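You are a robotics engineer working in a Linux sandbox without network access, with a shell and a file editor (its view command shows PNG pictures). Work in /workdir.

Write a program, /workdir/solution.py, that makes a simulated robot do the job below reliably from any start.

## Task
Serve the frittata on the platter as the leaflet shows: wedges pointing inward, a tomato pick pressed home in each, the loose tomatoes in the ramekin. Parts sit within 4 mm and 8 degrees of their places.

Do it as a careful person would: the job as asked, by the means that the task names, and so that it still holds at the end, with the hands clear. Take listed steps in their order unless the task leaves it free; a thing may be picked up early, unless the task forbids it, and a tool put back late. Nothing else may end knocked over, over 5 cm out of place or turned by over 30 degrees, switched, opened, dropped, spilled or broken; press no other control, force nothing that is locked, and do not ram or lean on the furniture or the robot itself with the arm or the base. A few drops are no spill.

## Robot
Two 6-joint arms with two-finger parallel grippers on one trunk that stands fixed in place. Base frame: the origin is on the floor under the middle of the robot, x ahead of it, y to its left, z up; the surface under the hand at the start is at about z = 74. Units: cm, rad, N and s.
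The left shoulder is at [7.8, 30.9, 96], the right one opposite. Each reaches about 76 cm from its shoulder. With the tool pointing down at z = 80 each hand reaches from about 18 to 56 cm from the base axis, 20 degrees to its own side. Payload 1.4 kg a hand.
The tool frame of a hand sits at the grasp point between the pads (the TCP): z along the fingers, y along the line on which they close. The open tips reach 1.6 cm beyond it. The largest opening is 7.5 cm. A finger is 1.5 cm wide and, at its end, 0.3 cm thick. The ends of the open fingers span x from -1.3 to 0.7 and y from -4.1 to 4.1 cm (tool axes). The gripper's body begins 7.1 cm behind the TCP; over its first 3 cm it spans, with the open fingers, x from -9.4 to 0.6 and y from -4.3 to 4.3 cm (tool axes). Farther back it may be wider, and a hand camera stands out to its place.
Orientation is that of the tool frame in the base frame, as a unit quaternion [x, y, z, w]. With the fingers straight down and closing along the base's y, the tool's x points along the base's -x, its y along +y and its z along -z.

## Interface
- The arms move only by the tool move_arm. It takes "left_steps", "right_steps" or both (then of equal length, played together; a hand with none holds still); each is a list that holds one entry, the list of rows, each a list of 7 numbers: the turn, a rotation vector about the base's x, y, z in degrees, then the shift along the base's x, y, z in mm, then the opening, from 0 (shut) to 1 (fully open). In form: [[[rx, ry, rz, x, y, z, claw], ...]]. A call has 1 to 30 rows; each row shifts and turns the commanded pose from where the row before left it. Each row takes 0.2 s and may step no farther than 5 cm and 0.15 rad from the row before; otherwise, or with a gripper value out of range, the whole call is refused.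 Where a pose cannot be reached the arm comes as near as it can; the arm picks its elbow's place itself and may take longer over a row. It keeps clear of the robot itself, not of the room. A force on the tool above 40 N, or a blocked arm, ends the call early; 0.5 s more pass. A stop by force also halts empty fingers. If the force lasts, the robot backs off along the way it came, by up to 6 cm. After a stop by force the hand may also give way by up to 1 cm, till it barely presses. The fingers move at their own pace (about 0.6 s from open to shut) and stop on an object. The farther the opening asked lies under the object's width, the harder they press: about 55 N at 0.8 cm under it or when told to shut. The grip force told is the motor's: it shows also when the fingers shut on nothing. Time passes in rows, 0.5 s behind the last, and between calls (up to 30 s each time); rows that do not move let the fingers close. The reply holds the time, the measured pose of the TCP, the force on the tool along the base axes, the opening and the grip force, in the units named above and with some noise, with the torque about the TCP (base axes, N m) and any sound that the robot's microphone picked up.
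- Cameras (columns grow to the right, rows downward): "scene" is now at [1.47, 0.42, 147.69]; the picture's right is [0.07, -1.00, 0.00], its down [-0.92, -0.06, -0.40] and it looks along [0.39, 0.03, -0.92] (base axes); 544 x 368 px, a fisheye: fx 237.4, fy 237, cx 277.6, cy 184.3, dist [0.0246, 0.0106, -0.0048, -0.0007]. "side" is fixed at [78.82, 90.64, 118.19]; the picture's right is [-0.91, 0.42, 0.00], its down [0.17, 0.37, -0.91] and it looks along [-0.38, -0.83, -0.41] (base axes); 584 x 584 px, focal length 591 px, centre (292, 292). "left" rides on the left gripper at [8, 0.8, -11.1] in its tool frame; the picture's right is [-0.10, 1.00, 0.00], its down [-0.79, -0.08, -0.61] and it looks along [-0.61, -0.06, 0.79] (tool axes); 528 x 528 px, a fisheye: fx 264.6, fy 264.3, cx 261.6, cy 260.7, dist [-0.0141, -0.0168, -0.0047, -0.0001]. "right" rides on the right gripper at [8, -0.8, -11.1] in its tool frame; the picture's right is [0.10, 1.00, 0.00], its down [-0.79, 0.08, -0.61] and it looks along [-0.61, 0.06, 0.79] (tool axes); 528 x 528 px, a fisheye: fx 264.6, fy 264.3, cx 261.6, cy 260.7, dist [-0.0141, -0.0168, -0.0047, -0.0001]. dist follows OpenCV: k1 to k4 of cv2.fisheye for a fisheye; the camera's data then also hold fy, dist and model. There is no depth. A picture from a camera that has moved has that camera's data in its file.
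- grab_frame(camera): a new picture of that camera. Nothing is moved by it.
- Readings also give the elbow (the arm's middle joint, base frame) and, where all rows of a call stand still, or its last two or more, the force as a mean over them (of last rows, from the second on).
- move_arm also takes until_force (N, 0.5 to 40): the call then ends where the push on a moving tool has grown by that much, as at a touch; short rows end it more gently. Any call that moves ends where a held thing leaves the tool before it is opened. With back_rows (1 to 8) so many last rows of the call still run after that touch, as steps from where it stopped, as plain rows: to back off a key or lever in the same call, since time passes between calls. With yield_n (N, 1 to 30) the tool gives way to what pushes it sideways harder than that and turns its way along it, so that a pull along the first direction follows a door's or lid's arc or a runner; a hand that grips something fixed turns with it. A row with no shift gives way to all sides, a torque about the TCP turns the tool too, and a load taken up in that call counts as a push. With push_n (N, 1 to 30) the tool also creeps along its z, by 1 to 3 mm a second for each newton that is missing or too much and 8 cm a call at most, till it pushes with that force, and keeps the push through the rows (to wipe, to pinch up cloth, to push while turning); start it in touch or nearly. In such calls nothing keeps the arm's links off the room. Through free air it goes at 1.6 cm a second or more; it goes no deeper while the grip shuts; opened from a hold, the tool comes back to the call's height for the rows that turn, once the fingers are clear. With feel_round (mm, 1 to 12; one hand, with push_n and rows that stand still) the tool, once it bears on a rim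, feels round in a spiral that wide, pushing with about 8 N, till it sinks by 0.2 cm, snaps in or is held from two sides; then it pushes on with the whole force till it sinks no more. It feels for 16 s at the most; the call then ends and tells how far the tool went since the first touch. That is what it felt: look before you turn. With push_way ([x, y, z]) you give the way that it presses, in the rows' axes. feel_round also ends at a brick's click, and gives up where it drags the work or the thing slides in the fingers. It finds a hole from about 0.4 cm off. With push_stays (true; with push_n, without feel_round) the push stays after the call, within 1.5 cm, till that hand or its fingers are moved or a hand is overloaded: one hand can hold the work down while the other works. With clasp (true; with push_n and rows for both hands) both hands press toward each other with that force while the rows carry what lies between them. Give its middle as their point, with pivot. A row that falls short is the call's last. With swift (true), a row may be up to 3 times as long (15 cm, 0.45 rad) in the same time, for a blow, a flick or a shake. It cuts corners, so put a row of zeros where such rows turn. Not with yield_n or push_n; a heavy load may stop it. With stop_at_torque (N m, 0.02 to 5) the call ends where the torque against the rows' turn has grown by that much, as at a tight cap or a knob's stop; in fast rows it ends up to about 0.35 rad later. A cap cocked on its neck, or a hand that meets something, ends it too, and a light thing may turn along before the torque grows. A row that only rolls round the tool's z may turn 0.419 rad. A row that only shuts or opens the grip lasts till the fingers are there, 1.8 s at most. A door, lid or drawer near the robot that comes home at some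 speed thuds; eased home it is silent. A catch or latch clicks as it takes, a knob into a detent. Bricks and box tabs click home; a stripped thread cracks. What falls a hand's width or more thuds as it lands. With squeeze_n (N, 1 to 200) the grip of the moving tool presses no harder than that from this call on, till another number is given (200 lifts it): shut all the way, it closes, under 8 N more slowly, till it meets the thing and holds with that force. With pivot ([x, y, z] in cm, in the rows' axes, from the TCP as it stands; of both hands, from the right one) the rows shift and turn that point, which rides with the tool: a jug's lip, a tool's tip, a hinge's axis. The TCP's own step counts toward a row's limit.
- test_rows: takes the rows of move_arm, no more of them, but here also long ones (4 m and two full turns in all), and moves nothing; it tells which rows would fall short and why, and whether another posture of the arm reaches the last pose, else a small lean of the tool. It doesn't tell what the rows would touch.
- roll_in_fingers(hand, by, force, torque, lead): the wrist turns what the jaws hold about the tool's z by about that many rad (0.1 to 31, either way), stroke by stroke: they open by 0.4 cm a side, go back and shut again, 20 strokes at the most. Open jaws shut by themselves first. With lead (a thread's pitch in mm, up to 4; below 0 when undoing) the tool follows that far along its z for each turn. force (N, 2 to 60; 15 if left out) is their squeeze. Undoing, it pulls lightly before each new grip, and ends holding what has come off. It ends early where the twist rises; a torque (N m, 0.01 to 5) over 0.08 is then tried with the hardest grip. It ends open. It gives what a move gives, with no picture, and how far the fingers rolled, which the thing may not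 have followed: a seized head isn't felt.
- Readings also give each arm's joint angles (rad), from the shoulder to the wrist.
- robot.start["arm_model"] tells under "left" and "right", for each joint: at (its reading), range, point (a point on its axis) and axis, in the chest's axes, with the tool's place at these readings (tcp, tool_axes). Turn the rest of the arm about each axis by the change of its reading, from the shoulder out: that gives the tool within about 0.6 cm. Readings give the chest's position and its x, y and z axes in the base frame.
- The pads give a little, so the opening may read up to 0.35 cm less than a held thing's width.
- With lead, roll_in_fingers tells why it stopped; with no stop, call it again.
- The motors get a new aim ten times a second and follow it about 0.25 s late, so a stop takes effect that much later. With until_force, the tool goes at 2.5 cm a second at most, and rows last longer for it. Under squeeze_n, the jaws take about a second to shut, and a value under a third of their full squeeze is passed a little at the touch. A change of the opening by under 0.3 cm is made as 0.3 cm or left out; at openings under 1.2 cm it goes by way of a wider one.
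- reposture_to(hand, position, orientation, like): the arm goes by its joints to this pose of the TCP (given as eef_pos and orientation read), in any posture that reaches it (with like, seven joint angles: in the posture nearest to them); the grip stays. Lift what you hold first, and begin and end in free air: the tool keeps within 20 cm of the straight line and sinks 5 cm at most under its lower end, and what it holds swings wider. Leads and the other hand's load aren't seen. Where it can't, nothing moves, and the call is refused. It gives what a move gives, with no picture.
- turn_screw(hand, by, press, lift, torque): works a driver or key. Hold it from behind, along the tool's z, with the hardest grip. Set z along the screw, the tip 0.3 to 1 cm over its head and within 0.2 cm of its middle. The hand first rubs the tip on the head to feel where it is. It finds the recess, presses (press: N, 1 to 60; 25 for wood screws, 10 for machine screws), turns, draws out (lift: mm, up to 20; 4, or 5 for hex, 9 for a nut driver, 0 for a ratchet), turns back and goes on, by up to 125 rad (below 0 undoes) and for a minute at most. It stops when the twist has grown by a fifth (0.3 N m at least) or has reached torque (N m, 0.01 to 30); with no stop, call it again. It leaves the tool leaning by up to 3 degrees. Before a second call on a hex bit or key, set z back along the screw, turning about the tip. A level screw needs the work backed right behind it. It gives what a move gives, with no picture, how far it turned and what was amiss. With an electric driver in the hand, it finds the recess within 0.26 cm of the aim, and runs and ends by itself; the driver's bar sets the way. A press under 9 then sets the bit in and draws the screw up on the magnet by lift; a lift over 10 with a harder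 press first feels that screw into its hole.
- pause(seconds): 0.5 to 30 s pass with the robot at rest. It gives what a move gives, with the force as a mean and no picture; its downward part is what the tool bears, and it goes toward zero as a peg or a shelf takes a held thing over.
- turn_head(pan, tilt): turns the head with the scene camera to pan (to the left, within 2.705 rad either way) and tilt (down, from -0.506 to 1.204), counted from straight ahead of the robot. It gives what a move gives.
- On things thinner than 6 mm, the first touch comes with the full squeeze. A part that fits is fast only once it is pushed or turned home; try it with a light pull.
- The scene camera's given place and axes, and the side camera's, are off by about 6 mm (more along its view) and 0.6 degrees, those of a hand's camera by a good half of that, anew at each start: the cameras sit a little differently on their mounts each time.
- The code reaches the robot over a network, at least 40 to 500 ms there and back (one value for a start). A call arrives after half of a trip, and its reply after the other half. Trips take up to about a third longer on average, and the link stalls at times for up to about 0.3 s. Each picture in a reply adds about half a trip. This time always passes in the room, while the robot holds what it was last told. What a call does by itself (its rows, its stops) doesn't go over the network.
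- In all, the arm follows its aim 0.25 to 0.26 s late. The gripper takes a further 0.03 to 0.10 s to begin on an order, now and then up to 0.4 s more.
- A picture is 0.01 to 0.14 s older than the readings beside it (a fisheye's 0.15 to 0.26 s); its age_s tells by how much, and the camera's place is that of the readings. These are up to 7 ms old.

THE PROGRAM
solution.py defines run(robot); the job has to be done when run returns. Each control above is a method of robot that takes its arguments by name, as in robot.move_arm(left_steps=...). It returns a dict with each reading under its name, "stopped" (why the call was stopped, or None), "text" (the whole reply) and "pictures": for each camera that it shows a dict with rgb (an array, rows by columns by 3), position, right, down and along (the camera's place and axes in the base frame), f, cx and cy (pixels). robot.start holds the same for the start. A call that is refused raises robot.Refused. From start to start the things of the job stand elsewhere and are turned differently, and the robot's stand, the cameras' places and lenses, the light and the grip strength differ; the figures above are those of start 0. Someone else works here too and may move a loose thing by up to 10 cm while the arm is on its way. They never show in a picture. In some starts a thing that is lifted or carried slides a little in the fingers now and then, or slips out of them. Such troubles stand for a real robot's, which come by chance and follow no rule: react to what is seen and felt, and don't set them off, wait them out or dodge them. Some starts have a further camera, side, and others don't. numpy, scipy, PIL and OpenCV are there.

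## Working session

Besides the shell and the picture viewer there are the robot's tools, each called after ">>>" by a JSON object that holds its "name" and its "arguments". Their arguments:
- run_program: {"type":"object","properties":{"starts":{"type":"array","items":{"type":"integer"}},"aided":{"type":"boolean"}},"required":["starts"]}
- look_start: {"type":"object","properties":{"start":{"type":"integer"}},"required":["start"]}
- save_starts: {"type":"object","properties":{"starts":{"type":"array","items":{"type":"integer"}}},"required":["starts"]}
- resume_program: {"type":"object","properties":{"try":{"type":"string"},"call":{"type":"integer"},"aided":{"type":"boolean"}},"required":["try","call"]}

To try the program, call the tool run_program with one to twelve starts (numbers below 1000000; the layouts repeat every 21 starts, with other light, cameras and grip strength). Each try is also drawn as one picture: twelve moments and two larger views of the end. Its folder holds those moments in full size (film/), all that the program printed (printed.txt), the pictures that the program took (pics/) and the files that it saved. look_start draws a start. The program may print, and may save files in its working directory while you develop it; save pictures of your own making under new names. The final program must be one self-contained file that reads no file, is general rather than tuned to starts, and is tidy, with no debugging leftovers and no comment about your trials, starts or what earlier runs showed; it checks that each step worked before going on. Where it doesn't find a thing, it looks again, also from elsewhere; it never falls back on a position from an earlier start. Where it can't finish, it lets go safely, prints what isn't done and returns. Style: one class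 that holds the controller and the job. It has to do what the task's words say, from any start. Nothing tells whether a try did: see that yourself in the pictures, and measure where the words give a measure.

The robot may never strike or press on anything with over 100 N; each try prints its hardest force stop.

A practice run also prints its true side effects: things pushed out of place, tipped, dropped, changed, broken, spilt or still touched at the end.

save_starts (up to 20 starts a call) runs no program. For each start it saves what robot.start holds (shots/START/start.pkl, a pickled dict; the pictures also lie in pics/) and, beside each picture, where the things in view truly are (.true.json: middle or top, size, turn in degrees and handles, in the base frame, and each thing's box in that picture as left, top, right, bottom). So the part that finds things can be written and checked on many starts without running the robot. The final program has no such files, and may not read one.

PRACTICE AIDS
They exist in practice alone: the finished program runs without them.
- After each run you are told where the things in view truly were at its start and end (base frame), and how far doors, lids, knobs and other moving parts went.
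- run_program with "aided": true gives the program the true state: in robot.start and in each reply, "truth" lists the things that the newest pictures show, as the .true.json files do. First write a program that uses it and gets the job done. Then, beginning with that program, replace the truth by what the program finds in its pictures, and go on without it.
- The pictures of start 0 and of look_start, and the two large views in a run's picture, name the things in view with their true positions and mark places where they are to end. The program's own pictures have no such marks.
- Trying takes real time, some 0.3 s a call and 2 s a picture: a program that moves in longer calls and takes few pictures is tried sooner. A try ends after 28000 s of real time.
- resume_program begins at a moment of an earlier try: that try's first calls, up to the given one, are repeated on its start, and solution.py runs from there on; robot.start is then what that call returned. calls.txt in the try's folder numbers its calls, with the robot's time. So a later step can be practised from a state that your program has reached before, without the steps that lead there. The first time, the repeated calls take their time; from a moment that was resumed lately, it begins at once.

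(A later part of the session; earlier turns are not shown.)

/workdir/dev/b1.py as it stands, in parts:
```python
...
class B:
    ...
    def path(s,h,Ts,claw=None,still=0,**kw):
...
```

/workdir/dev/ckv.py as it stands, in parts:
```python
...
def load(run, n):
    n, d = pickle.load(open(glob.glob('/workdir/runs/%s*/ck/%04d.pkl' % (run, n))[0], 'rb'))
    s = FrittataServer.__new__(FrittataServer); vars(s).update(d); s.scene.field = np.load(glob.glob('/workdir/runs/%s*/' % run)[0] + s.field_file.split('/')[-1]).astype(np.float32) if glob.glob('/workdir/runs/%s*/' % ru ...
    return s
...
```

>>> {"name": "run_program", "arguments": {"starts": [212,213,214,215,216,217,218,219,220,221,224,229], "aided": false}}

```text
start 212: the program ran to its end; ended at 2297 s after 981 calls; force stops 0; side effects: none; picture: runs/078_start212/film.png
truly, at the start (base frame, cm): serving platter middle [56.5, -9.0, 74.8], turned -90.0 degrees; salad ramekin middle [72.1, -37.5, 75.7], turned 57.0 degrees; salad tomato middle [38.9, -13.1, 75.2], turned -94.0 degrees; salad tomato middle [34.1, -28.8, 75.2], turned -178.0 degrees; salad tomato middle [63.5, -49.9, 75.2], turned 37.0 degrees; salad tomato middle [33.1, -34.7, 75.2], turned -100.0 degrees; frittata wedge middle [34.8, 4.1, 75.3], turned -66.0 degrees; frittata wedge middle [70.5, 20.3, 75.3], turned -116.0 degrees; frittata wedge middle [37.9, 18.9, 75.3], turned 81.0 degrees; frittata wedge middle [48.8, 20.1, 76.5], turned 90.0 degrees; frittata wedge middle [59.8, 13.7, 76.5], turned 155.0 degrees; frittata wedge middle [57.9, 37.5, 75.3], turned 154.0 degrees; tomato pick middle [47.6, -40.3, 75.2], turned -85.0 degrees; tomato pick middle [66.9, -27.8, 75.2], turned -75.0 degrees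; tomato pick middle [30.7, -48.4, 75.2], turned -165.0 degrees; tomato pick middle [39.2, -26.2, 75.2], turned 79.0 degrees
truly, at the end (base frame, cm): serving platter middle [42.3, -7.5, 74.8], turned -87.0 degrees; salad ramekin middle [42.3, -7.6, 76.5], turned 162.0 degrees; salad tomato middle [42.2, -9.4, 76.4], turned -43.0 degrees; salad tomato middle [44.0, -7.6, 76.4], turned -97.0 degrees; salad tomato middle [42.1, -5.4, 76.4], turned 144.0 degrees; salad tomato middle [40.0, -7.7, 76.4], turned -30.0 degrees; frittata wedge middle [43.0, -16.5, 76.1], turned -85.0 degrees; frittata wedge middle [34.1, -3.4, 76.1], turned 152.0 degrees; frittata wedge middle [50.4, -11.6, 76.1], turned -27.0 degrees; frittata wedge middle [49.8, -2.5, 76.1], turned 34.0 degrees; frittata wedge middle [41.8, 1.7, 76.1], turned 94.0 degrees; frittata wedge middle [34.7, -12.4, 76.1], turned -145.0 degrees; tomato pick middle [32.9, -2.8, 79.1], turned -75.0 degrees; tomato pick middle [33.6, -13.2, 79.1], turned -123.0 degrees; tomato pick middle [43.1, -17.9, 79.1], turned 167.0 degrees; tomato pick middle [41.7, 3.1, 79.1], turned -85.0 degrees
trying again: the hand is not on the rim
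trying again: stopped in row 6 (left hand): the held thing left the tool; the commanded pose is now the measured one
the frittata is served

start 213: the program ran to its end; ended at 1870 s after 748 calls; force stops 0; side effects: none; picture: runs/078_start213/film.png
truly, at the start (base frame, cm): serving platter middle [56.5, -9.0, 74.8], turned -90.0 degrees; salad ramekin middle [66.8, -31.3, 75.7], turned 22.0 degrees; salad tomato middle [35.2, -18.5, 75.2], turned -147.0 degrees; salad tomato middle [65.6, -40.6, 75.2], turned 116.0 degrees; salad tomato middle [57.0, -49.5, 75.2], turned -106.0 degrees; salad tomato middle [33.7, -29.5, 75.2], turned -131.0 degrees; frittata wedge middle [61.3, 35.7, 75.3], turned -2.0 degrees; frittata wedge middle [49.3, 14.6, 76.5], turned 86.0 degrees; frittata wedge middle [35.6, 0.4, 75.3], turned 44.0 degrees; frittata wedge middle [64.6, 26.6, 76.4], turned 8.0 degrees; frittata wedge middle [58.4, 18.7, 76.5], turned 177.0 degrees; frittata wedge middle [59.7, 10.2, 76.5], turned 1.0 degrees; tomato pick middle [26.4, -23.6, 75.2], turned -107.0 degrees; tomato pick middle [47.7, -27.2, 75.5], turned 17.0 degrees; tomato pick middle [47.7, -49.7, 75.2], turned 148.0 degrees; tomato pick middle [38.9, -12.7, 75.5], turned -174.0 degrees
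truly, at the end (base frame, cm): serving platter middle [42.5, -8.5, 74.8], turned -89.0 degrees; salad ramekin middle [42.5, -8.6, 76.5], turned 8.0 degrees; salad tomato middle [44.3, -8.5, 76.4], turned 150.0 degrees; salad tomato middle [42.7, -10.6, 76.4], turned -144.0 degrees; salad tomato middle [40.7, -8.5, 76.4], turned -76.0 degrees; salad tomato middle [42.5, -6.8, 76.4], turned -70.0 degrees; frittata wedge middle [42.8, -17.5, 76.1], turned -90.0 degrees; frittata wedge middle [50.5, -3.8, 76.1], turned 31.0 degrees; frittata wedge middle [42.4, 0.5, 76.1], turned 91.0 degrees; frittata wedge middle [34.6, -4.1, 76.1], turned 151.0 degrees; frittata wedge middle [34.8, -13.1, 76.1], turned -149.0 degrees; frittata wedge middle [50.4, -12.9, 76.1], turned -29.0 degrees; tomato pick middle [51.7, -3.1, 79.1], turned -159.0 degrees; tomato pick middle [42.8, -18.9, 79.1], turned -106.0 degrees; tomato pick middle [33.6, -13.8, 79.1], turned -80.0 degrees; tomato pick middle [33.4, -3.4, 79.1], turned -78.0 degrees
trying again: the wedge is not where it was
the frittata is served

start 214: the program ran to its end; ended at 2602 s after 1057 calls; force stops 0; side effects: none; picture: runs/078_start214/film.png
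truly, at the start (base frame, cm): serving platter middle [56.5, -9.0, 74.8], turned -90.0 degrees; salad ramekin middle [71.7, -39.6, 75.7], turned -31.0 degrees; salad tomato middle [29.1, -45.5, 75.2], turned -138.0 degrees; salad tomato middle [31.2, -36.1, 75.2], turned 56.0 degrees; salad tomato middle [43.0, -54.4, 75.2], turned -12.0 degrees; salad tomato middle [37.2, -30.3, 75.2], turned -44.0 degrees; frittata wedge middle [37.0, 13.1, 75.3], turned 121.0 degrees; frittata wedge middle [57.5, 31.0, 76.5], turned -98.0 degrees; frittata wedge middle [47.2, 12.0, 76.5], turned 0.0 degrees; frittata wedge middle [39.2, 29.2, 76.1], turned 4.0 degrees; frittata wedge middle [60.4, 20.0, 76.5], turned 180.0 degrees; frittata wedge middle [70.3, 25.9, 75.3], turned -112.0 degrees; tomato pick middle [61.1, -50.6, 75.2], turned -87.0 degrees; tomato pick middle [39.5, -40.2, 75.2], turned -140.0 degrees; tomato pick middle [52.6, -46.0, 75.2], turned -8.0 degrees; tomato pick middle [33.4, -9.2, 75.2], turned -34.0 degrees
truly, at the end (base frame, cm): serving platter middle [42.4, -7.7, 74.8], turned -89.0 degrees; salad ramekin middle [42.4, -7.6, 76.5], turned -18.0 degrees; salad tomato middle [42.0, -6.0, 76.4], turned 102.0 degrees; salad tomato middle [40.4, -8.5, 76.4], turned 165.0 degrees; salad tomato middle [43.0, -8.7, 76.4], turned 111.0 degrees; salad tomato middle [44.3, -6.6, 76.4], turned -13.0 degrees; frittata wedge middle [42.6, -16.9, 76.1], turned -88.0 degrees; frittata wedge middle [34.5, -12.2, 76.1], turned -148.0 degrees; frittata wedge middle [50.2, -12.0, 76.1], turned -28.0 degrees; frittata wedge middle [50.1, -3.1, 76.1], turned 32.0 degrees; frittata wedge middle [42.3, 1.4, 76.1], turned 91.0 degrees; frittata wedge middle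 [34.4, -3.3, 76.1], turned 151.0 degrees; tomato pick middle [33.2, -2.6, 79.1], turned -103.0 degrees; tomato pick middle [51.3, -2.4, 79.1], turned 33.0 degrees; tomato pick middle [42.3, 2.7, 79.1], turned -87.0 degrees; tomato pick middle [51.4, -12.7, 79.1], turned -109.0 degrees
trying again: the tomato is not where it was
trying again: the wedge cannot be set down as it is held
trying again: stopped in row 6 (left hand): the arm was blocked; the commanded pose is now the measured one
the frittata is served

start 215: the program ran to its end; ended at 2837 s after 1149 calls; force stops 0; side effects: none; picture: runs/078_start215/film.png
truly, at the start (base frame, cm): serving platter middle [56.5, 1.0, 74.8], turned -90.0 degrees; salad ramekin middle [77.3, -28.3, 75.7], turned -153.0 degrees; salad tomato middle [38.4, -24.9, 75.2], turned -147.0 degrees; salad tomato middle [56.9, -44.7, 75.2], turned 55.0 degrees; salad tomato middle [51.2, -44.2, 75.2], turned 123.0 degrees; salad tomato middle [58.3, -35.8, 75.2], turned -34.0 degrees; frittata wedge middle [47.2, 38.0, 76.5], turned 0.0 degrees; frittata wedge middle [36.1, 23.5, 75.3], turned 51.0 degrees; frittata wedge middle [47.2, 22.0, 76.5], turned 0.0 degrees; frittata wedge middle [60.4, 38.0, 76.5], turned 180.0 degrees; frittata wedge middle [64.0, 27.4, 76.5], turned -51.0 degrees; frittata wedge middle [61.8, 45.2, 75.3], turned -179.0 degrees; tomato pick middle [34.9, -16.7, 75.2], turned -117.0 degrees; tomato pick middle [27.6, -28.5, 75.2], turned 80.0 degrees; tomato pick middle [53.0, -14.1, 76.5], turned -85.0 degrees; tomato pick middle [35.7, 2.0, 75.2], turned 141.0 degrees
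truly, at the end (base frame, cm): serving platter middle [42.3, 0.7, 74.8], turned -91.0 degrees; salad ramekin middle [42.3, 0.8, 76.5], turned -90.0 degrees; salad tomato middle [42.1, 2.6, 76.4], turned -134.0 degrees; salad tomato middle [40.0, 0.7, 76.4], turned 149.0 degrees; salad tomato middle [44.1, 0.6, 76.4], turned -145.0 degrees; salad tomato middle [42.2, -1.1, 76.4], turned 16.0 degrees; frittata wedge middle [42.1, -8.3, 76.1], turned -91.0 degrees; frittata wedge middle [50.2, 5.1, 76.1], turned 28.0 degrees; frittata wedge middle [50.1, -4.1, 76.1], turned -31.0 degrees; frittata wedge middle [42.5, 9.7, 76.1], turned 89.0 degrees; frittata wedge middle [34.3, -3.8, 76.1], turned -151.0 degrees; frittata wedge middle [34.7, 5.4, 76.1], turned 149.0 degrees; tomato pick middle [33.5, 6.1, 79.1], turned -71.0 degrees; tomato pick middle [51.4, 5.8, 79.1], turned -99.0 degrees; tomato pick middle [42.0, -9.7, 79.1], turned -179.0 degrees; tomato pick middle [51.3, -4.8, 79.1], turned -98.0 degrees
trying again: the hand is not on the rim
trying again: the hand is not on the rim
the frittata is served

start 216: the program ran to its end; ended at 2279 s after 975 calls; force stops 0; side effects: none; picture: runs/078_start216/film.png
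truly, at the start (base frame, cm): serving platter middle [56.5, -4.0, 74.8], turned -90.0 degrees; salad ramekin middle [66.6, -25.5, 75.7], turned -89.0 degrees; salad tomato middle [46.1, -49.6, 75.2], turned 153.0 degrees; salad tomato middle [44.8, -37.2, 75.8], turned -167.0 degrees; salad tomato middle [38.4, -11.1, 75.2], turned 162.0 degrees; salad tomato middle [37.4, -15.9, 75.2], turned -18.0 degrees; frittata wedge middle [45.0, 35.8, 76.5], turned 23.0 degrees; frittata wedge middle [68.3, 35.8, 76.0], turned -150.0 degrees; frittata wedge middle [47.2, 17.0, 76.5], turned 0.0 degrees; frittata wedge middle [36.0, 10.8, 75.3], turned 57.0 degrees; frittata wedge middle [58.7, 22.3, 76.5], turned -42.0 degrees; frittata wedge middle [55.1, 43.6, 75.3], turned -84.0 degrees; tomato pick middle [45.7, -31.4, 75.8], turned -65.0 degrees; tomato pick middle [29.7, -23.6, 75.2], turned 108.0 degrees; tomato pick middle [67.3, -36.3, 75.2], turned 94.0 degrees; tomato pick middle [34.2, -30.3, 75.2], turned 156.0 degrees
truly, at the end (base frame, cm): serving platter middle [42.7, -3.1, 74.8], turned -90.0 degrees; salad ramekin middle [42.6, -3.0, 76.5], turned -22.0 degrees; salad tomato middle [44.4, -3.1, 76.4], turned -119.0 degrees; salad tomato middle [42.6, -1.1, 76.4], turned -80.0 degrees; salad tomato middle [42.7, -4.9, 76.4], turned 178.0 degrees; salad tomato middle [40.7, -2.9, 76.4], turned 29.0 degrees; frittata wedge middle [42.8, -12.1, 76.1], turned -91.0 degrees; frittata wedge middle [42.7, 5.8, 76.1], turned 90.0 degrees; frittata wedge middle [50.6, -7.4, 76.1], turned -29.0 degrees; frittata wedge middle [50.4, 1.4, 76.1], turned 30.0 degrees; frittata wedge middle [34.8, 1.4, 76.1], turned 149.0 degrees; frittata wedge middle [35.0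, -7.7, 76.1], turned -149.0 degrees; tomato pick middle [42.8, -13.5, 79.1], turned 127.0 degrees; tomato pick middle [51.6, 2.1, 79.1], turned 179.0 degrees; tomato pick middle [51.8, -8.1, 79.1], turned -76.0 degrees; tomato pick middle [33.6, 2.1, 79.1], turned 62.0 degrees
trying again: stopped in row 8 (left hand): the held thing left the tool; the commanded pose is now the measured one
trying again: the pick does not turn in the fingers
the frittata is served

start 217: the program ran to its end; ended at 2058 s after 852 calls; force stops 0; side effects: none; picture: runs/078_start217/film.png
truly, at the start (base frame, cm): serving platter middle [56.7, 2.2, 74.8], turned -89.0 degrees; salad ramekin middle [73.6, -24.0, 75.7], turned -45.0 degrees; salad tomato middle [26.1, -14.7, 75.2], turned 135.0 degrees; salad tomato middle [61.1, -40.3, 75.2], turned -101.0 degrees; salad tomato middle [56.3, -38.2, 75.2], turned 57.0 degrees; salad tomato middle [27.7, -22.7, 75.2], turned -67.0 degrees; frittata wedge middle [44.4, 24.1, 76.5], turned 12.0 degrees; frittata wedge middle [47.9, 31.6, 76.5], turned 1.0 degrees; frittata wedge middle [35.2, 8.6, 75.3], turned 97.0 degrees; frittata wedge middle [60.4, 45.3, 76.1], turned 95.0 degrees; frittata wedge middle [68.9, 34.7, 75.7], turned 103.0 degrees; frittata wedge middle [57.7, 31.5, 76.5], turned 98.0 degrees; tomato pick middle [35.8, -40.6, 75.2], turned 123.0 degrees; tomato pick middle [29.7, -33.1, 75.2], turned -115.0 degrees; tomato pick middle [36.7, -7.1, 75.2], turned -49.0 degrees; tomato pick middle [47.7, -27.5, 75.2], turned -30.0 degrees
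truly, at the end (base frame, cm): serving platter middle [43.2, 0.7, 74.8], turned -89.0 degrees; salad ramekin middle [43.3, 0.7, 76.5], turned -66.0 degrees; salad tomato middle [43.8, 2.9, 76.4], turned 136.0 degrees; salad tomato middle [45.6, 0.9, 76.4], turned -96.0 degrees; salad tomato middle [41.7, 0.7, 76.4], turned 67.0 degrees; salad tomato middle [43.6, -1.0, 76.4], turned -45.0 degrees; frittata wedge middle [51.3, -3.8, 76.1], turned -27.0 degrees; frittata wedge middle [43.4, -8.2, 76.1], turned -89.0 degrees; frittata wedge middle [50.9, 5.3, 76.1], turned 31.0 degrees; frittata wedge middle [43.2, 9.8, 76.1], turned 91.0 degrees; frittata wedge middle [35.2, 5.1, 76.1], turned 151.0 degrees; frittata wedge middle [35.5, -3.9, 76.1], turned -151.0 degrees; tomato pick middle [34.0, 5.8, 79.1], turned -101.0 degrees; tomato pick middle [52.1, 6.1, 79.1], turned -105.0 degrees; tomato pick middle [52.6, -4.4, 79.1], turned -104.0 degrees; tomato pick middle [34.3, -4.6, 79.1], turned -109.0 degrees
trying again: the hand is not on the rim
trying again: the hand is not on the rim
the frittata is served

start 218: the program ran to its end; ended at 1973 s after 827 calls; force stops 0; side effects: none; picture: runs/078_start218/film.png
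truly, at the start (base frame, cm): serving platter middle [56.5, 1.0, 74.8], turned -90.0 degrees; salad ramekin middle [64.9, -22.4, 75.7], turned -86.0 degrees; salad tomato middle [39.2, -34.0, 75.2], turned 94.0 degrees; salad tomato middle [39.2, -44.2, 75.2], turned 157.0 degrees; salad tomato middle [67.8, -33.1, 75.2], turned -81.0 degrees; salad tomato middle [51.1, -45.5, 75.2], turned 84.0 degrees; frittata wedge middle [48.0, 38.1, 76.5], turned 9.0 degrees; frittata wedge middle [49.3, 30.2, 76.5], turned 9.0 degrees; frittata wedge middle [36.4, 25.4, 75.3], turned 8.0 degrees; frittata wedge middle [61.9, 45.6, 75.7], turned -172.0 degrees; frittata wedge middle [66.2, 37.0, 76.5], turned -152.0 degrees; frittata wedge middle [64.1, 25.8, 76.5], turned -44.0 degrees; tomato pick middle [47.6, -26.8, 75.2], turned -47.0 degrees; tomato pick middle [54.7, -38.4, 75.2], turned -2.0 degrees; tomato pick middle [32.6, -36.8, 75.2], turned -25.0 degrees; tomato pick middle [31.4, -5.6, 75.2], turned -14.0 degrees
truly, at the end (base frame, cm): serving platter middle [42.7, 2.0, 74.8], turned -87.0 degrees; salad ramekin middle [42.6, 2.0, 76.5], turned -26.0 degrees; salad tomato middle [42.5, 3.8, 76.4], turned -165.0 degrees; salad tomato middle [42.6, 0.2, 76.4], turned -152.0 degrees; salad tomato middle [44.5, 2.1, 76.4], turned -78.0 degrees; salad tomato middle [40.8, 2.0, 76.4], turned 148.0 degrees; frittata wedge middle [50.2, 7.2, 76.1], turned 33.0 degrees; frittata wedge middle [43.1, -7.0, 76.1], turned -87.0 degrees; frittata wedge middle [50.9, -2.0, 76.1], turned -28.0 degrees; frittata wedge middle [34.8, 6.1, 76.1], turned 152.0 degrees; frittata wedge middle [42.0, 11.1, 76.1], turned 95.0 degrees; frittata wedge middle [35.0, -2.9, 76.1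], turned -147.0 degrees; tomato pick middle [33.8, -3.7, 79.1], turned -76.0 degrees; tomato pick middle [33.5, 6.8, 79.1], turned -72.0 degrees; tomato pick middle [52.2, -2.6, 79.1], turned -99.0 degrees; tomato pick middle [43.2, -8.4, 79.1], turned -97.0 degrees
trying again: the hand is not on the rim
the frittata is served

start 219: the program ran to its end; ended at 2373 s after 974 calls; force stops 0; side effects: none; picture: runs/078_start219/film.png
truly, at the start (base frame, cm): serving platter middle [57.6, 2.3, 74.8], turned -90.0 degrees; salad ramekin middle [66.0, -19.8, 75.7], turned -97.0 degrees; salad tomato middle [37.9, -25.2, 75.2], turned 88.0 degrees; salad tomato middle [57.6, -42.0, 75.2], turned -28.0 degrees; salad tomato middle [39.4, -7.8, 75.2], turned 35.0 degrees; salad tomato middle [24.1, -28.0, 75.2], turned -171.0 degrees; frittata wedge middle [34.9, 17.6, 75.3], turned -108.0 degrees; frittata wedge middle [41.8, 33.2, 76.5], turned -146.0 degrees; frittata wedge middle [34.6, 1.8, 75.3], turned -101.0 degrees; frittata wedge middle [53.2, 47.4, 76.3], turned 18.0 degrees; frittata wedge middle [61.8, 30.2, 76.5], turned -20.0 degrees; frittata wedge middle [65.3, 40.0, 76.7], turned 25.0 degrees; tomato pick middle [36.4, -16.3, 75.2], turned -137.0 degrees; tomato pick middle [32.0, -31.8, 75.2], turned -177.0 degrees; tomato pick middle [41.0, -43.9, 75.2], turned -152.0 degrees; tomato pick middle [60.6, -30.6, 75.2], turned 89.0 degrees
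truly, at the end (base frame, cm): serving platter middle [42.5, 0.5, 74.8], turned -95.0 degrees; salad ramekin middle [42.5, 0.4, 76.5], turned -100.0 degrees; salad tomato middle [42.7, 2.3, 76.4], turned 115.0 degrees; salad tomato middle [40.8, 0.7, 76.4], turned -29.0 degrees; salad tomato middle [44.5, 0.1, 76.4], turned -18.0 degrees; salad tomato middle [42.5, -1.6, 76.4], turned 177.0 degrees; frittata wedge middle [41.8, -8.5, 76.1], turned -94.0 degrees; frittata wedge middle [50.7, 4.5, 76.1], turned 25.0 degrees; frittata wedge middle [34.4, -3.5, 76.1], turned -153.0 degrees; frittata wedge middle [43.3, 9.5, 76.1], turned 87.0 degrees; frittata wedge middle [50.1, -4.6, 76.1], turned -36.0 degrees; frittata wedge middle [35.1, 5.5, 76.1], turned 145.0 degrees; tomato pick middle [52.0, 5.1, 79.1], turned -100.0 degrees; tomato pick middle [34.0, 6.3, 79.1], turned -84.0 degrees; tomato pick middle [41.7, -9.9, 79.1], turned -99.0 degrees; tomato pick middle [33.2, -4.1, 79.1], turned 52.0 degrees
trying again: the hand is not on the rim
trying again: the platter is not where it was
trying again: stopped in row 30 (right hand): the arm was blocked (forearm on something outside); the commanded pose is now the measured one
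the frittata is served

start 220: the program ran to its end; ended at 2257 s after 917 calls; force stops 0; side effects: none; picture: runs/078_start220/film.png
truly, at the start (base frame, cm): serving platter middle [56.5, 1.0, 74.8], turned -90.0 degrees; salad ramekin middle [80.8, -26.6, 75.7], turned 169.0 degrees; salad tomato middle [36.3, -20.1, 75.2], turned 81.0 degrees; salad tomato middle [22.0, -28.3, 75.2], turned -154.0 degrees; salad tomato middle [34.2, -28.8, 75.2], turned -122.0 degrees; salad tomato middle [66.4, -16.5, 75.2], turned -63.0 degrees; frittata wedge middle [53.8, 38.5, 76.5], turned 165.0 degrees; frittata wedge middle [34.8, 12.2, 75.3], turned 7.0 degrees; frittata wedge middle [33.6, -0.1, 75.3], turned 20.0 degrees; frittata wedge middle [38.5, 30.8, 75.3], turned 88.0 degrees; frittata wedge middle [68.4, 40.1, 76.3], turned 29.0 degrees; frittata wedge middle [56.4, 27.1, 76.5], turned -161.0 degrees; tomato pick middle [66.7, -36.4, 75.2], turned 99.0 degrees; tomato pick middle [52.5, -41.5, 75.2], turned -77.0 degrees; tomato pick middle [47.5, -21.6, 75.2], turned -47.0 degrees; tomato pick middle [64.4, -23.2, 75.2], turned 67.0 degrees
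truly, at the end (base frame, cm): serving platter middle [41.8, 1.0, 74.8], turned -93.0 degrees; salad ramekin middle [41.8, 1.0, 76.5], turned -75.0 degrees; salad tomato middle [43.6, 0.9, 76.4], turned 92.0 degrees; salad tomato middle [41.7, -0.6, 76.4], turned -42.0 degrees; salad tomato middle [41.7, 2.9, 76.4], turned -30.0 degrees; salad tomato middle [39.6, 1.1, 76.4], turned -74.0 degrees; frittata wedge middle [33.7, -3.1, 76.1], turned -152.0 degrees; frittata wedge middle [49.8, 5.2, 76.1], turned 27.0 degrees; frittata wedge middle [41.5, -8.1, 76.1], turned -93.0 degrees; frittata wedge middle [49.4, -3.8, 76.1], turned -33.0 degrees; frittata wedge middle [34.2, 5.8, 76.1], turned 147.0 degrees; frittata wedge middle [42.3, 10.1, 76.1], turned 87.0 degrees; tomato pick middle [42.4, 11.5, 79.1], turned -136.0 degrees; tomato pick middle [41.4, -9.5, 79.1], turned -173.0 degrees; tomato pick middle [33.0, 6.6, 79.1], turned -79.0 degrees; tomato pick middle [50.5, -4.5, 79.1], turned -98.0 degrees
trying again: the hand is not on the rim
trying again: the wedge is not where it was
the frittata is served

start 221: the program ran to its end; ended at 3250 s after 1214 calls; force stops 0; side effects: none; picture: runs/078_start221/film.png
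truly, at the start (base frame, cm): serving platter middle [56.5, 6.0, 74.8], turned -90.0 degrees; salad ramekin middle [66.8, -22.4, 75.7], turned 82.0 degrees; salad tomato middle [67.4, -12.9, 75.2], turned 47.0 degrees; salad tomato middle [24.9, -5.7, 75.2], turned -22.0 degrees; salad tomato middle [38.7, -14.8, 75.2], turned -151.0 degrees; salad tomato middle [35.5, -23.4, 75.2], turned -96.0 degrees; frittata wedge middle [51.1, 49.6, 76.5], turned -94.0 degrees; frittata wedge middle [46.9, 34.3, 76.5], turned 0.0 degrees; frittata wedge middle [36.5, 8.5, 75.3], turned 105.0 degrees; frittata wedge middle [60.4, 38.9, 76.5], turned -115.0 degrees; frittata wedge middle [69.2, 45.0, 75.3], turned -91.0 degrees; frittata wedge middle [34.5, 21.7, 75.3], turned -40.0 degrees; tomato pick middle [43.6, -36.0, 75.2], turned -66.0 degrees; tomato pick middle [48.6, -18.9, 75.2], turned -9.0 degrees; tomato pick middle [65.5, -33.4, 75.2], turned -37.0 degrees; tomato pick middle [55.4, -30.2, 75.2], turned 176.0 degrees
truly, at the end (base frame, cm): serving platter middle [42.4, 6.3, 74.8], turned -90.0 degrees; salad ramekin middle [42.4, 6.2, 76.5], turned 153.0 degrees; salad tomato middle [40.2, 6.2, 76.4], turned 35.0 degrees; salad tomato middle [42.2, 8.0, 76.4], turned -16.0 degrees; salad tomato middle [44.1, 6.3, 76.4], turned -135.0 degrees; salad tomato middle [42.3, 4.6, 76.4], turned 19.0 degrees; frittata wedge middle [50.3, 10.7, 76.1], turned 30.0 degrees; frittata wedge middle [50.2, 1.8, 76.1], turned -30.0 degrees; frittata wedge middle [42.3, 15.4, 76.1], turned 91.0 degrees; frittata wedge middle [34.6, 1.9, 76.1], turned -150.0 degrees; frittata wedge middle [34.4, 10.8, 76.1], turned 149.0 degrees; frittata wedge middle [42.3, -2.8,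 76.1], turned -90.0 degrees; tomato pick middle [42.2, 16.8, 79.1], turned -63.0 degrees; tomato pick middle [47.3, -18.3, 75.2], turned -32.0 degrees; tomato pick middle [51.4, 1.1, 79.1], turned -115.0 degrees; tomato pick middle [42.3, -4.2, 79.1], turned -93.0 degrees
trying again: the hand is not on the rim
trying again: the hand is not on the rim
trying again: stopped in row 6 (left hand): the held thing left the tool; the commanded pose is now the measured one
trying again: the wedge is not where it was
trying again: the pick did not go home
trying again: the pick cannot be turned as it is held
trying again: the pick is not where it was
trying again: the pick is not where it was
trying again: the pick is not where it was
trying again: the pick is not where it was
trying again: the pick is not where it was
trying again: the pick is not where it was
trying again: the pick is not where it was
trying again: the pick is not where it was
trying again: the pick is not where it was
trying again: the pick is not where it was
trying again: the pick is not where it was
trying again: the pick is not where it was
not in place: pick (1 of 6)

start 224: the program ran to its end; ended at 2088 s after 879 calls; force stops 0; side effects: none; picture: runs/078_start224/film.png
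truly, at the start (base frame, cm): serving platter middle [56.5, -4.0, 74.8], turned -90.0 degrees; salad ramekin middle [65.9, -27.2, 75.7], turned -92.0 degrees; salad tomato middle [58.6, -40.3, 75.2], turned 179.0 degrees; salad tomato middle [25.7, -38.7, 75.2], turned 178.0 degrees; salad tomato middle [27.9, -25.3, 75.2], turned -99.0 degrees; salad tomato middle [36.7, -18.5, 75.2], turned 8.0 degrees; frittata wedge middle [38.8, 37.8, 75.4], turned 21.0 degrees; frittata wedge middle [50.4, 37.0, 76.5], turned 105.0 degrees; frittata wedge middle [39.4, 19.0, 75.7], turned -73.0 degrees; frittata wedge middle [61.0, 43.3, 75.3], turned -97.0 degrees; frittata wedge middle [52.6, 26.0, 76.5], turned 27.0 degrees; frittata wedge middle [68.5, 14.2, 75.7], turned -149.0 degrees; tomato pick middle [43.6, -29.5, 75.8], turned 71.0 degrees; tomato pick middle [56.0, -46.6, 75.2], turned -156.0 degrees; tomato pick middle [40.0, -41.9, 75.2], turned -81.0 degrees; tomato pick middle [63.7, -36.4, 75.2], turned -172.0 degrees
truly, at the end (base frame, cm): serving platter middle [42.5, -3.0, 74.8], turned -89.0 degrees; salad ramekin middle [42.5, -2.9, 76.5], turned -96.0 degrees; salad tomato middle [40.8, -3.2, 76.4], turned -104.0 degrees; salad tomato middle [44.4, -3.0, 76.4], turned -106.0 degrees; salad tomato middle [42.3, -0.9, 76.4], turned -66.0 degrees; salad tomato middle [43.0, -5.1, 76.4], turned 9.0 degrees; frittata wedge middle [42.5, 6.1, 76.1], turned 92.0 degrees; frittata wedge middle [50.3, 1.8, 76.1], turned 32.0 degrees; frittata wedge middle [50.6, -7.4, 76.1], turned -29.0 degrees; frittata wedge middle [34.8, -7.6, 76.1], turned -149.0 degrees; frittata wedge middle [42.5, -12.0, 76.1], turned -88.0 degrees; frittata wedge middle [34.7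, 1.3, 76.1], turned 150.0 degrees; tomato pick middle [51.5, 2.5, 79.1], turned -102.0 degrees; tomato pick middle [42.6, -13.4, 79.1], turned -91.0 degrees; tomato pick middle [42.4, 7.5, 79.1], turned -84.0 degrees; tomato pick middle [33.5, 2.0, 79.1], turned -77.0 degrees
the frittata is served

start 229: the program ran to its end; ended at 2110 s after 904 calls; force stops 0; side effects: none; picture: runs/078_start229/film.png
truly, at the start (base frame, cm): serving platter middle [56.5, 6.0, 74.8], turned -90.0 degrees; salad ramekin middle [78.4, -20.6, 75.7], turned 88.0 degrees; salad tomato middle [63.3, -33.9, 75.2], turned 96.0 degrees; salad tomato middle [36.3, -26.4, 75.2], turned -129.0 degrees; salad tomato middle [37.0, -14.5, 75.2], turned 33.0 degrees; salad tomato middle [57.4, -33.6, 75.2], turned 88.0 degrees; frittata wedge middle [54.9, 53.0, 75.6], turned -150.0 degrees; frittata wedge middle [36.9, 41.6, 75.3], turned -70.0 degrees; frittata wedge middle [36.1, 10.9, 75.3], turned 90.0 degrees; frittata wedge middle [45.8, 27.6, 76.5], turned 114.0 degrees; frittata wedge middle [34.5, 26.8, 75.3], turned -43.0 degrees; frittata wedge middle [64.6, 28.2, 76.5], turned 170.0 degrees; tomato pick middle [65.9, -13.5, 75.2], turned 153.0 degrees; tomato pick middle [30.8, -36.1, 75.2], turned -11.0 degrees; tomato pick middle [36.1, 2.1, 75.2], turned 167.0 degrees; tomato pick middle [24.5, -13.2, 75.2], turned -67.0 degrees
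truly, at the end (base frame, cm): serving platter middle [42.2, 5.7, 74.8], turned -92.0 degrees; salad ramekin middle [42.3, 5.7, 76.5], turned 157.0 degrees; salad tomato middle [40.4, 5.7, 76.4], turned 110.0 degrees; salad tomato middle [44.2, 5.7, 76.4], turned -177.0 degrees; salad tomato middle [42.3, 7.4, 76.4], turned 139.0 degrees; salad tomato middle [42.3, 3.5, 76.4], turned 147.0 degrees; frittata wedge middle [34.4, 10.5, 76.1], turned 149.0 degrees; frittata wedge middle [41.8, -3.3, 76.1], turned -93.0 degrees; frittata wedge middle [34.2, 1.6, 76.1], turned -150.0 degrees; frittata wedge middle [50.1, 10.0, 76.1], turned 28.0 degrees; frittata wedge middle [49.8, 0.8, 76.1], turned -33.0 degrees; frittata wedge middle [42.3, 14.7, 76.1], turned 89.0 degrees; tomato pick middle [32.9, 0.9, 79.1], turned -79.0 degrees; tomato pick middle [42.4, 16.1, 79.1], turned -84.0 degrees; tomato pick middle [33.2, 11.2, 79.1], turned -83.0 degrees; tomato pick middle [51.3, 10.6, 79.1], turned -104.0 degrees
trying again: the hand is not on the rim
trying again: the ramekin is not where it was
trying again: stopped in row 7 (left hand): the held thing left the tool; the commanded pose is now the measured one
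trying again: stopped in row 6 (left hand): the held thing left the tool; the commanded pose is now the measured one
the frittata is served
```

```bash
cd /workdir; cat dev/chk.py; ls runs | tail -15; cat > /tmp/c78.txt <<'EOF'
212: P 42.3 -7.5 -87 W 43.0 -16.5 -85; 34.1 -3.4 152; 50.4 -11.6 -27; 49.8 -2.5 34; 41.8 1.7 94; 34.7 -12.4 -145
213: P 42.5 -8.5 -89 W 42.8 -17.5 -90; 50.5 -3.8 31; 42.4 0.5 91; 34.6 -4.1 151; 34.8 -13.1 -149; 50.4 -12.9 -29
214: P 42.4 -7.7 -89 W 42.6 -16.9 -88; 34.5 -12.2 -148; 50.2 -12.0 -28; 50.1 -3.1 32; 42.3 1.4 91; 34.4 -3.3 151
215: P 42.3 0.7 -91 W 42.1 -8.3 -91; 50.2 5.1 28; 50.1 -4.1 -31; 42.5 9.7 89; 34.3 -3.8 -151; 34.7 5.4 149
216: P 42.7 -3.1 -90 W 42.8 -12.1 -91; 42.7 5.8 90; 50.6 -7.4 -29; 50.4 1.4 30; 34.8 1.4 149; 35.0 -7.7 -149
217: P 43.2 0.7 -89 W 51.3 -3.8 -27; 43.4 -8.2 -89; 50.9 5.3 31; 43.2 9.8 91; 35.2 5.1 151; 35.5 -3.9 -151
218: P 42.7 2.0 -87 W 50.2 7.2 33; 43.1 -7.0 -87; 50.9 -2.0 -28; 34.8 6.1 152; 42.0 11.1 95; 35.0 -2.9 -147
219: P 42.5 0.5 -95 W 41.8 -8.5 -94; 50.7 4.5 25; 34.4 -3.5 -153; 43.3 9.5 87; 50.1 -4.6 -36; 35.1 5.5 145
220: P 41.8 1.0 -93 W 33.7 -3.1 -152; 49.8 5.2 27; 41.5 -8.1 -93; 49.4 -3.8 -33; 34.2 5.8 147; 42.3 10.1 87
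221: P 42.4 6.3 -90 W 50.3 10.7 30; 50.2 1.8 -30; 42.3 15.4 91; 34.6 1.9 -150; 34.4 10.8 149; 42.3 -2.8 -90
224: P 42.5 -3.0 -89 W 42.5 6.1 92; 50.3 1.8 32; 50.6 -7.4 -29; 34.8 -7.6 -149; 42.5 -12.0 -88; 34.7 1.3 150
229: P 42.2 5.7 -92 W 34.4 10.5 149; 41.8 -3.3 -93; 34.2 1.6 -150; 50.1 10.0 28; 49.8 0.8 -33; 42.3 14.7 89
EOF
python dev/chk.py /tmp/c78.txt; for n in 212 214 219 221; do echo $n; cat runs/078_start$n/printed.txt | head -3; done
```

```text
import sys,re,numpy as np
for l in open(sys.argv[1]):
    n,l=l.split(':',1); p=re.search(r'P\s*(\S+) (\S+) (\S+)',l); c=np.array([float(p[1]),float(p[2])]); a=np.radians(float(p[3])+90); out=[]
    W=np.array([list(map(float,w.split())) for w in l.split('W')[1].split(';')])
    d=W[:,:2]-c; h=np.arctan2(d[:,1],d[:,0]); mid=(np.floor((h-a)/(np.pi/3))+.5)*np.pi/3+a
    e=d-9.08*np.c_[np.cos(mid),np.sin(mid)]; print(n,np.linalg.norm(e,axis=1).round(2),((W[:,2]-np.degrees(mid)+180)%360-180).round())
075_start209
075_start210
075_start211
078_start212
078_start213
078_start214
078_start215
078_start216
078_start217
078_start218
078_start219
078_start220
078_start221
078_start224
078_start229
212 [0.23 0.11 0.02 0.13 0.13 0.05] [ 2. -1.  0.  1.  1.  2.]
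213 [0.16 0.22 0.1  0.04 0.11 0.04] [-1.  0.  0.  0.  0.  0.]
214 [0.13 0.21 0.17 0.11 0.06 0.06] [1. 1. 1. 1. 0. 0.]
215 [0.09 0.04 0.12 0.09 0.11 0.18] [ 0. -1.  0.  0.  0. -0.]
216 [0.13 0.18 0.24 0.17 0.05 0.17] [-1.  0.  1.  0. -1.  1.]
217 [0.19 0.18 0.11 0.16 0.06 0.11] [ 2.  0.  0.  0.  0. -2.]
218 [0.28 0.1  0.16 0.19 0.23 0.1 ] [ 0.  0. -1. -1.  2.  0.]
219 [0.1  0.17 0.21 0.05 0.19 0.21] [ 1.  0.  2.  2. -1.  0.]
220 [0.02 0.12 0.18 0.15 0.15 0.04] [ 1.  0.  0.  0. -0.  0.]
221 [0.14 0.08 0.1  0.15 0.14 0.1 ] [ 0.  0.  1.  0. -1.  0.]
224 [0.16 0.12 0.16 0.11 0.18 0.17] [ 1.  1.  0.  0.  1. -1.]
229 [0.1  0.11 0.16 0.12 0.13 0.23] [ 1. -1.  2.  0. -1.  1.]
212
trying again: the hand is not on the rim
trying again: stopped in row 6 (left hand): the held thing left the tool; the commanded pose is now the measured one
the frittata is served
214
trying again: the tomato is not where it was
trying again: the wedge cannot be set down as it is held
trying again: stopped in row 6 (left hand): the arm was blocked; the commanded pose is now the measured one
219
trying again: the hand is not on the rim
trying again: the platter is not where it was
trying again: stopped in row 30 (right hand): the arm was blocked (forearm on something outside); the commanded pose is now the measured one
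221
trying again: the hand is not on the rim
trying again: the hand is not on the rim
trying again: stopped in row 6 (left hand): the held thing left the tool; the commanded pose is now the measured one
```

View /workdir/runs/078_start221/film.png

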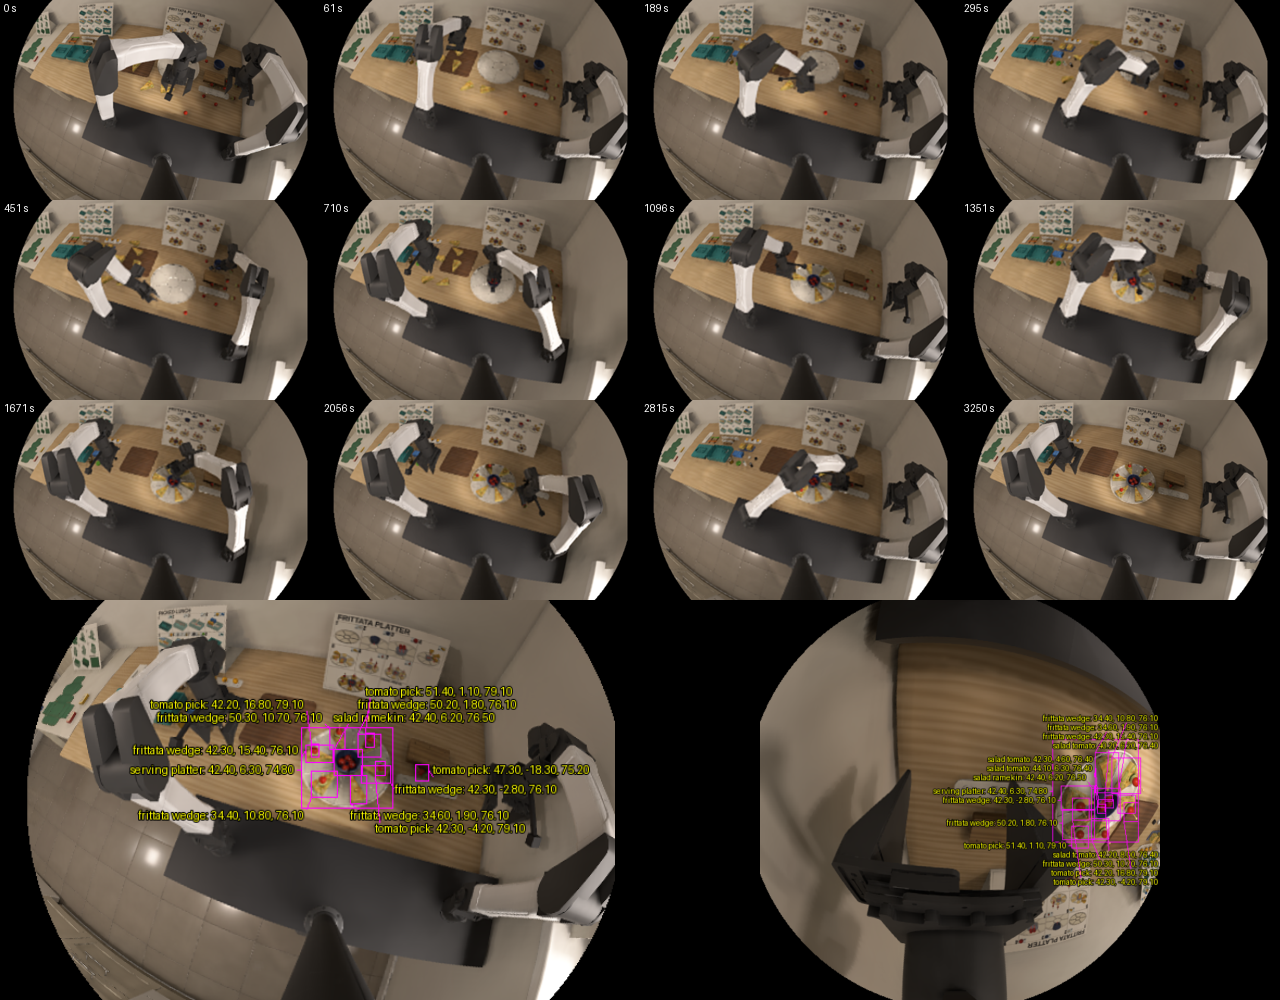

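```bash
cd /workdir; python - <<'EOF'
import glob,json,os,numpy as np,cv2
def lst(n):
    calls=[l.split() for l in open(f'runs/078_start{n}/calls.txt')]
    grabs=[(int(c[0]),float(c[1])) for c in calls if c[3]=='grab_frame']
    fs=sorted((f for f in glob.glob(f'runs/078_start{n}/pics/*.json') if '/000_' not in f),key=lambda f:int(os.path.basename(f).split('_')[0]))
    return list(zip(grabs,fs))
L=lst(221)
for i,((c,t),f) in enumerate(L):
    if t>2000:
        p=json.load(open(f)); print(i,c,os.path.basename(f)[:-5],np.round(p['position'],0),end=' | ')
print()
for n in (214,219):
    calls=[l.split() for l in open(f'runs/078_start{n}/calls.txt')]
    print(n,[l for l in open(f'runs/078_start{n}/calls.txt') if len(l.split())>4][:5])
EOF
```

```text
171 750 813_right [ 38. -14. 101.] | 172 751 814_left [ 35.   9. 101.] | 173 756 819_right [ 25. -24.  88.] | 174 763 826_right [ 25. -24.  88.] | 175 768 831_right [ 26. -22.  91.] | 176 772 836_right [ 26. -22.  86.] | 177 777 841_right [ 37. -14. 101.] | 178 778 842_left [ 35.   9. 101.] | 179 784 848_right [ 37. -14. 101.] | 180 785 849_left [36.  9. 97.] | 181 789 853_right [ 50. -12.  91.] | 182 791 855_right [ 49. -12.  88.] | 183 801 865_right [ 49. -12.  85.] | 184 811 876_right [49. -4. 93.] | 185 813 878_right [39.  2. 95.] | 186 815 880_right [ 51. -39.  92.] | 187 817 882_right [ 46. -31.  88.] | 188 822 887_right [ 49. -25.  85.] | 189 827 892_right [ 50. -25.  80.] | 190 831 896_right [ 26. -29.  82.] | 191 837 902_right [ 26. -29.  82.] | 192 842 907_right [ 29. -24.  91.] | 193 846 911_right [ 29. -24.  86.] | 194 851 917_right [ 37. -14. 101.] | 195 852 918_left [ 35.   9. 101.] | 196 858 924_right [ 37. -14. 101.] | 197 859 925_left [35.  9. 97.] | 198 863 929_right [37. -1. 90.] | 199 865 931_right [38.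 -1. 87.] | 200 875 941_right [37. -1. 84.] | 201 885 951_right [32. 11. 94.] | 202 887 953_right [33. -1. 94.] | 203 890 957_left [30. 14. 94.] | 204 898 965_left [30. 14. 90.] | 205 901 968_left [30. 14. 91.] | 206 908 975_left [34. 12. 94.] | 207 910 977_left [25.  7. 90.] | 208 914 981_right [37. 10. 94.] | 209 921 988_right [38. 10. 89.] | 210 924 991_right [37. 10. 91.] | 211 933 1000_right [39. 10. 98.] | 212 936 1003_right [26.  5. 91.] | 213 938 1005_right [37. 10. 94.] | 214 945 1013_right [38. 10. 89.] | 215 948 1016_right [37. 10. 91.] | 216 955 1023_right [39.  8. 93.] | 217 957 1025_right [26.  5. 91.] | 218 962 1030_right [ 44. -33.  89.] | 219 966 1034_right [ 44. -32.  85.] | 220 970 1038_right [ 42. -19.  91.] | 221 976 1044_right [ 42. -19.  91.] | 222 982 1050_right [ 24. -12.  91.] | 223 986 1054_right [ 24. -11.  86.] | 224 991 1060_right [ 37. -14. 101.] | 225 992 1061_left [ 35.   9. 101.] | 226 998 1067_right [ 37. -14. 101.] | 227 999 1068_left [35.  9. 97.] | 228 1003 1072_right [ 42. -18.  90.] | 229 1005 1074_right [ 42. -18.  87.] | 230 1014 1083_right [ 42. -18.  84.] | 231 1023 1092_right [43. -2. 94.] | 232 1025 1094_right [ 40. -12.  91.] | 233 1030 1099_left [43.  3. 91.] | 234 1038 1107_left [43.  4. 86.] | 235 1041 1110_left [43.  3. 88.] | 236 1048 1118_left [43. -3. 94.] | 237 1050 1120_left [34. -1. 92.] | 238 1054 1124_right [ 49. -19.  92.] | 239 1056 1126_right [ 39. -16.  90.] | 240 1059 1129_right [ 45. -15.  92.] | 241 1068 1138_right [ 45. -17.  94.] | 242 1070 1140_right [ 38. -25.  91.] | 243 1072 1142_right [38. -5. 89.] | 244 1078 1148_right [ 41. -29.  88.] | 245 1080 1150_right [ 48. -19.  94.] | 246 1082 1152_right [ 38. -25.  92.] | 247 1084 1154_right [ 39. -12.  92.] | 248 1089 1159_right [ 40. -28.  88.] | 249 1091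 1161_right [ 48. -19.  94.] | 250 1093 1163_right [ 39. -25.  92.] | 251 1095 1166_right [ 39. -12.  91.] | 252 1100 1171_right [ 40. -28.  88.] | 253 1102 1173_right [ 48. -19.  94.] | 254 1104 1175_right [ 39. -25.  92.] | 255 1106 1177_right [ 39. -12.  91.] | 256 1111 1182_right [ 40. -28.  88.] | 257 1113 1184_right [ 48. -19.  94.] | 258 1115 1186_right [ 38. -24.  92.] | 259 1117 1188_right [ 39. -12.  91.] | 260 1122 1193_right [ 40. -28.  88.] | 261 1124 1195_right [ 48. -19.  94.] | 262 1126 1197_right [ 38. -25.  92.] | 263 1128 1199_right [ 39. -12.  91.] | 264 1133 1204_right [ 41. -28.  88.] | 265 1135 1206_right [ 48. -19.  94.] | 266 1137 1208_right [ 38. -25.  92.] | 267 1139 1210_right [ 39. -12.  92.] | 268 1144 1215_right [ 40. -29.  88.] | 269 1146 1217_right [ 48. -19.  94.] | 270 1148 1219_right [ 37. -21.  92.] | 271 1150 1221_right [ 50. -32.  89.] | 272 1155 1226_right [ 41. -29.  88.] | 273 1157 1228_right [ 48. -19.  94.] | 274 1159 1230_right [ 38. -25.  92.] | 275 1161 1232_right [ 39. -12.  92.] | 276 1166 1238_right [ 40. -29.  88.] | 277 1168 1240_right [ 48. -19.  95.] | 278 1170 1242_right [ 37. -21.  92.] | 279 1172 1244_right [ 50. -32.  89.] | 280 1177 1249_right [ 40. -28.  88.] | 281 1179 1251_right [ 48. -19.  94.] | 282 1181 1253_right [ 39. -25.  92.] | 283 1183 1255_right [ 39. -12.  91.] | 284 1188 1260_right [ 40. -29.  88.] | 285 1190 1262_right [ 48. -19.  94.] | 286 1192 1264_right [ 38. -25.  92.] | 287 1194 1266_right [ 39. -12.  92.] | 288 1199 1271_right [ 40. -28.  88.] | 289 1201 1273_right [ 48. -19.  94.] | 290 1203 1275_right [ 37. -21.  92.] | 291 1205 1277_right [ 50. -32.  89.] | 292 1208 1280_right [39.  3. 96.] | 293 1210 1282_right [48. -1. 89.] | 294 1213 1285_right [29.  3. 86.] | 
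214 []
219 []
```

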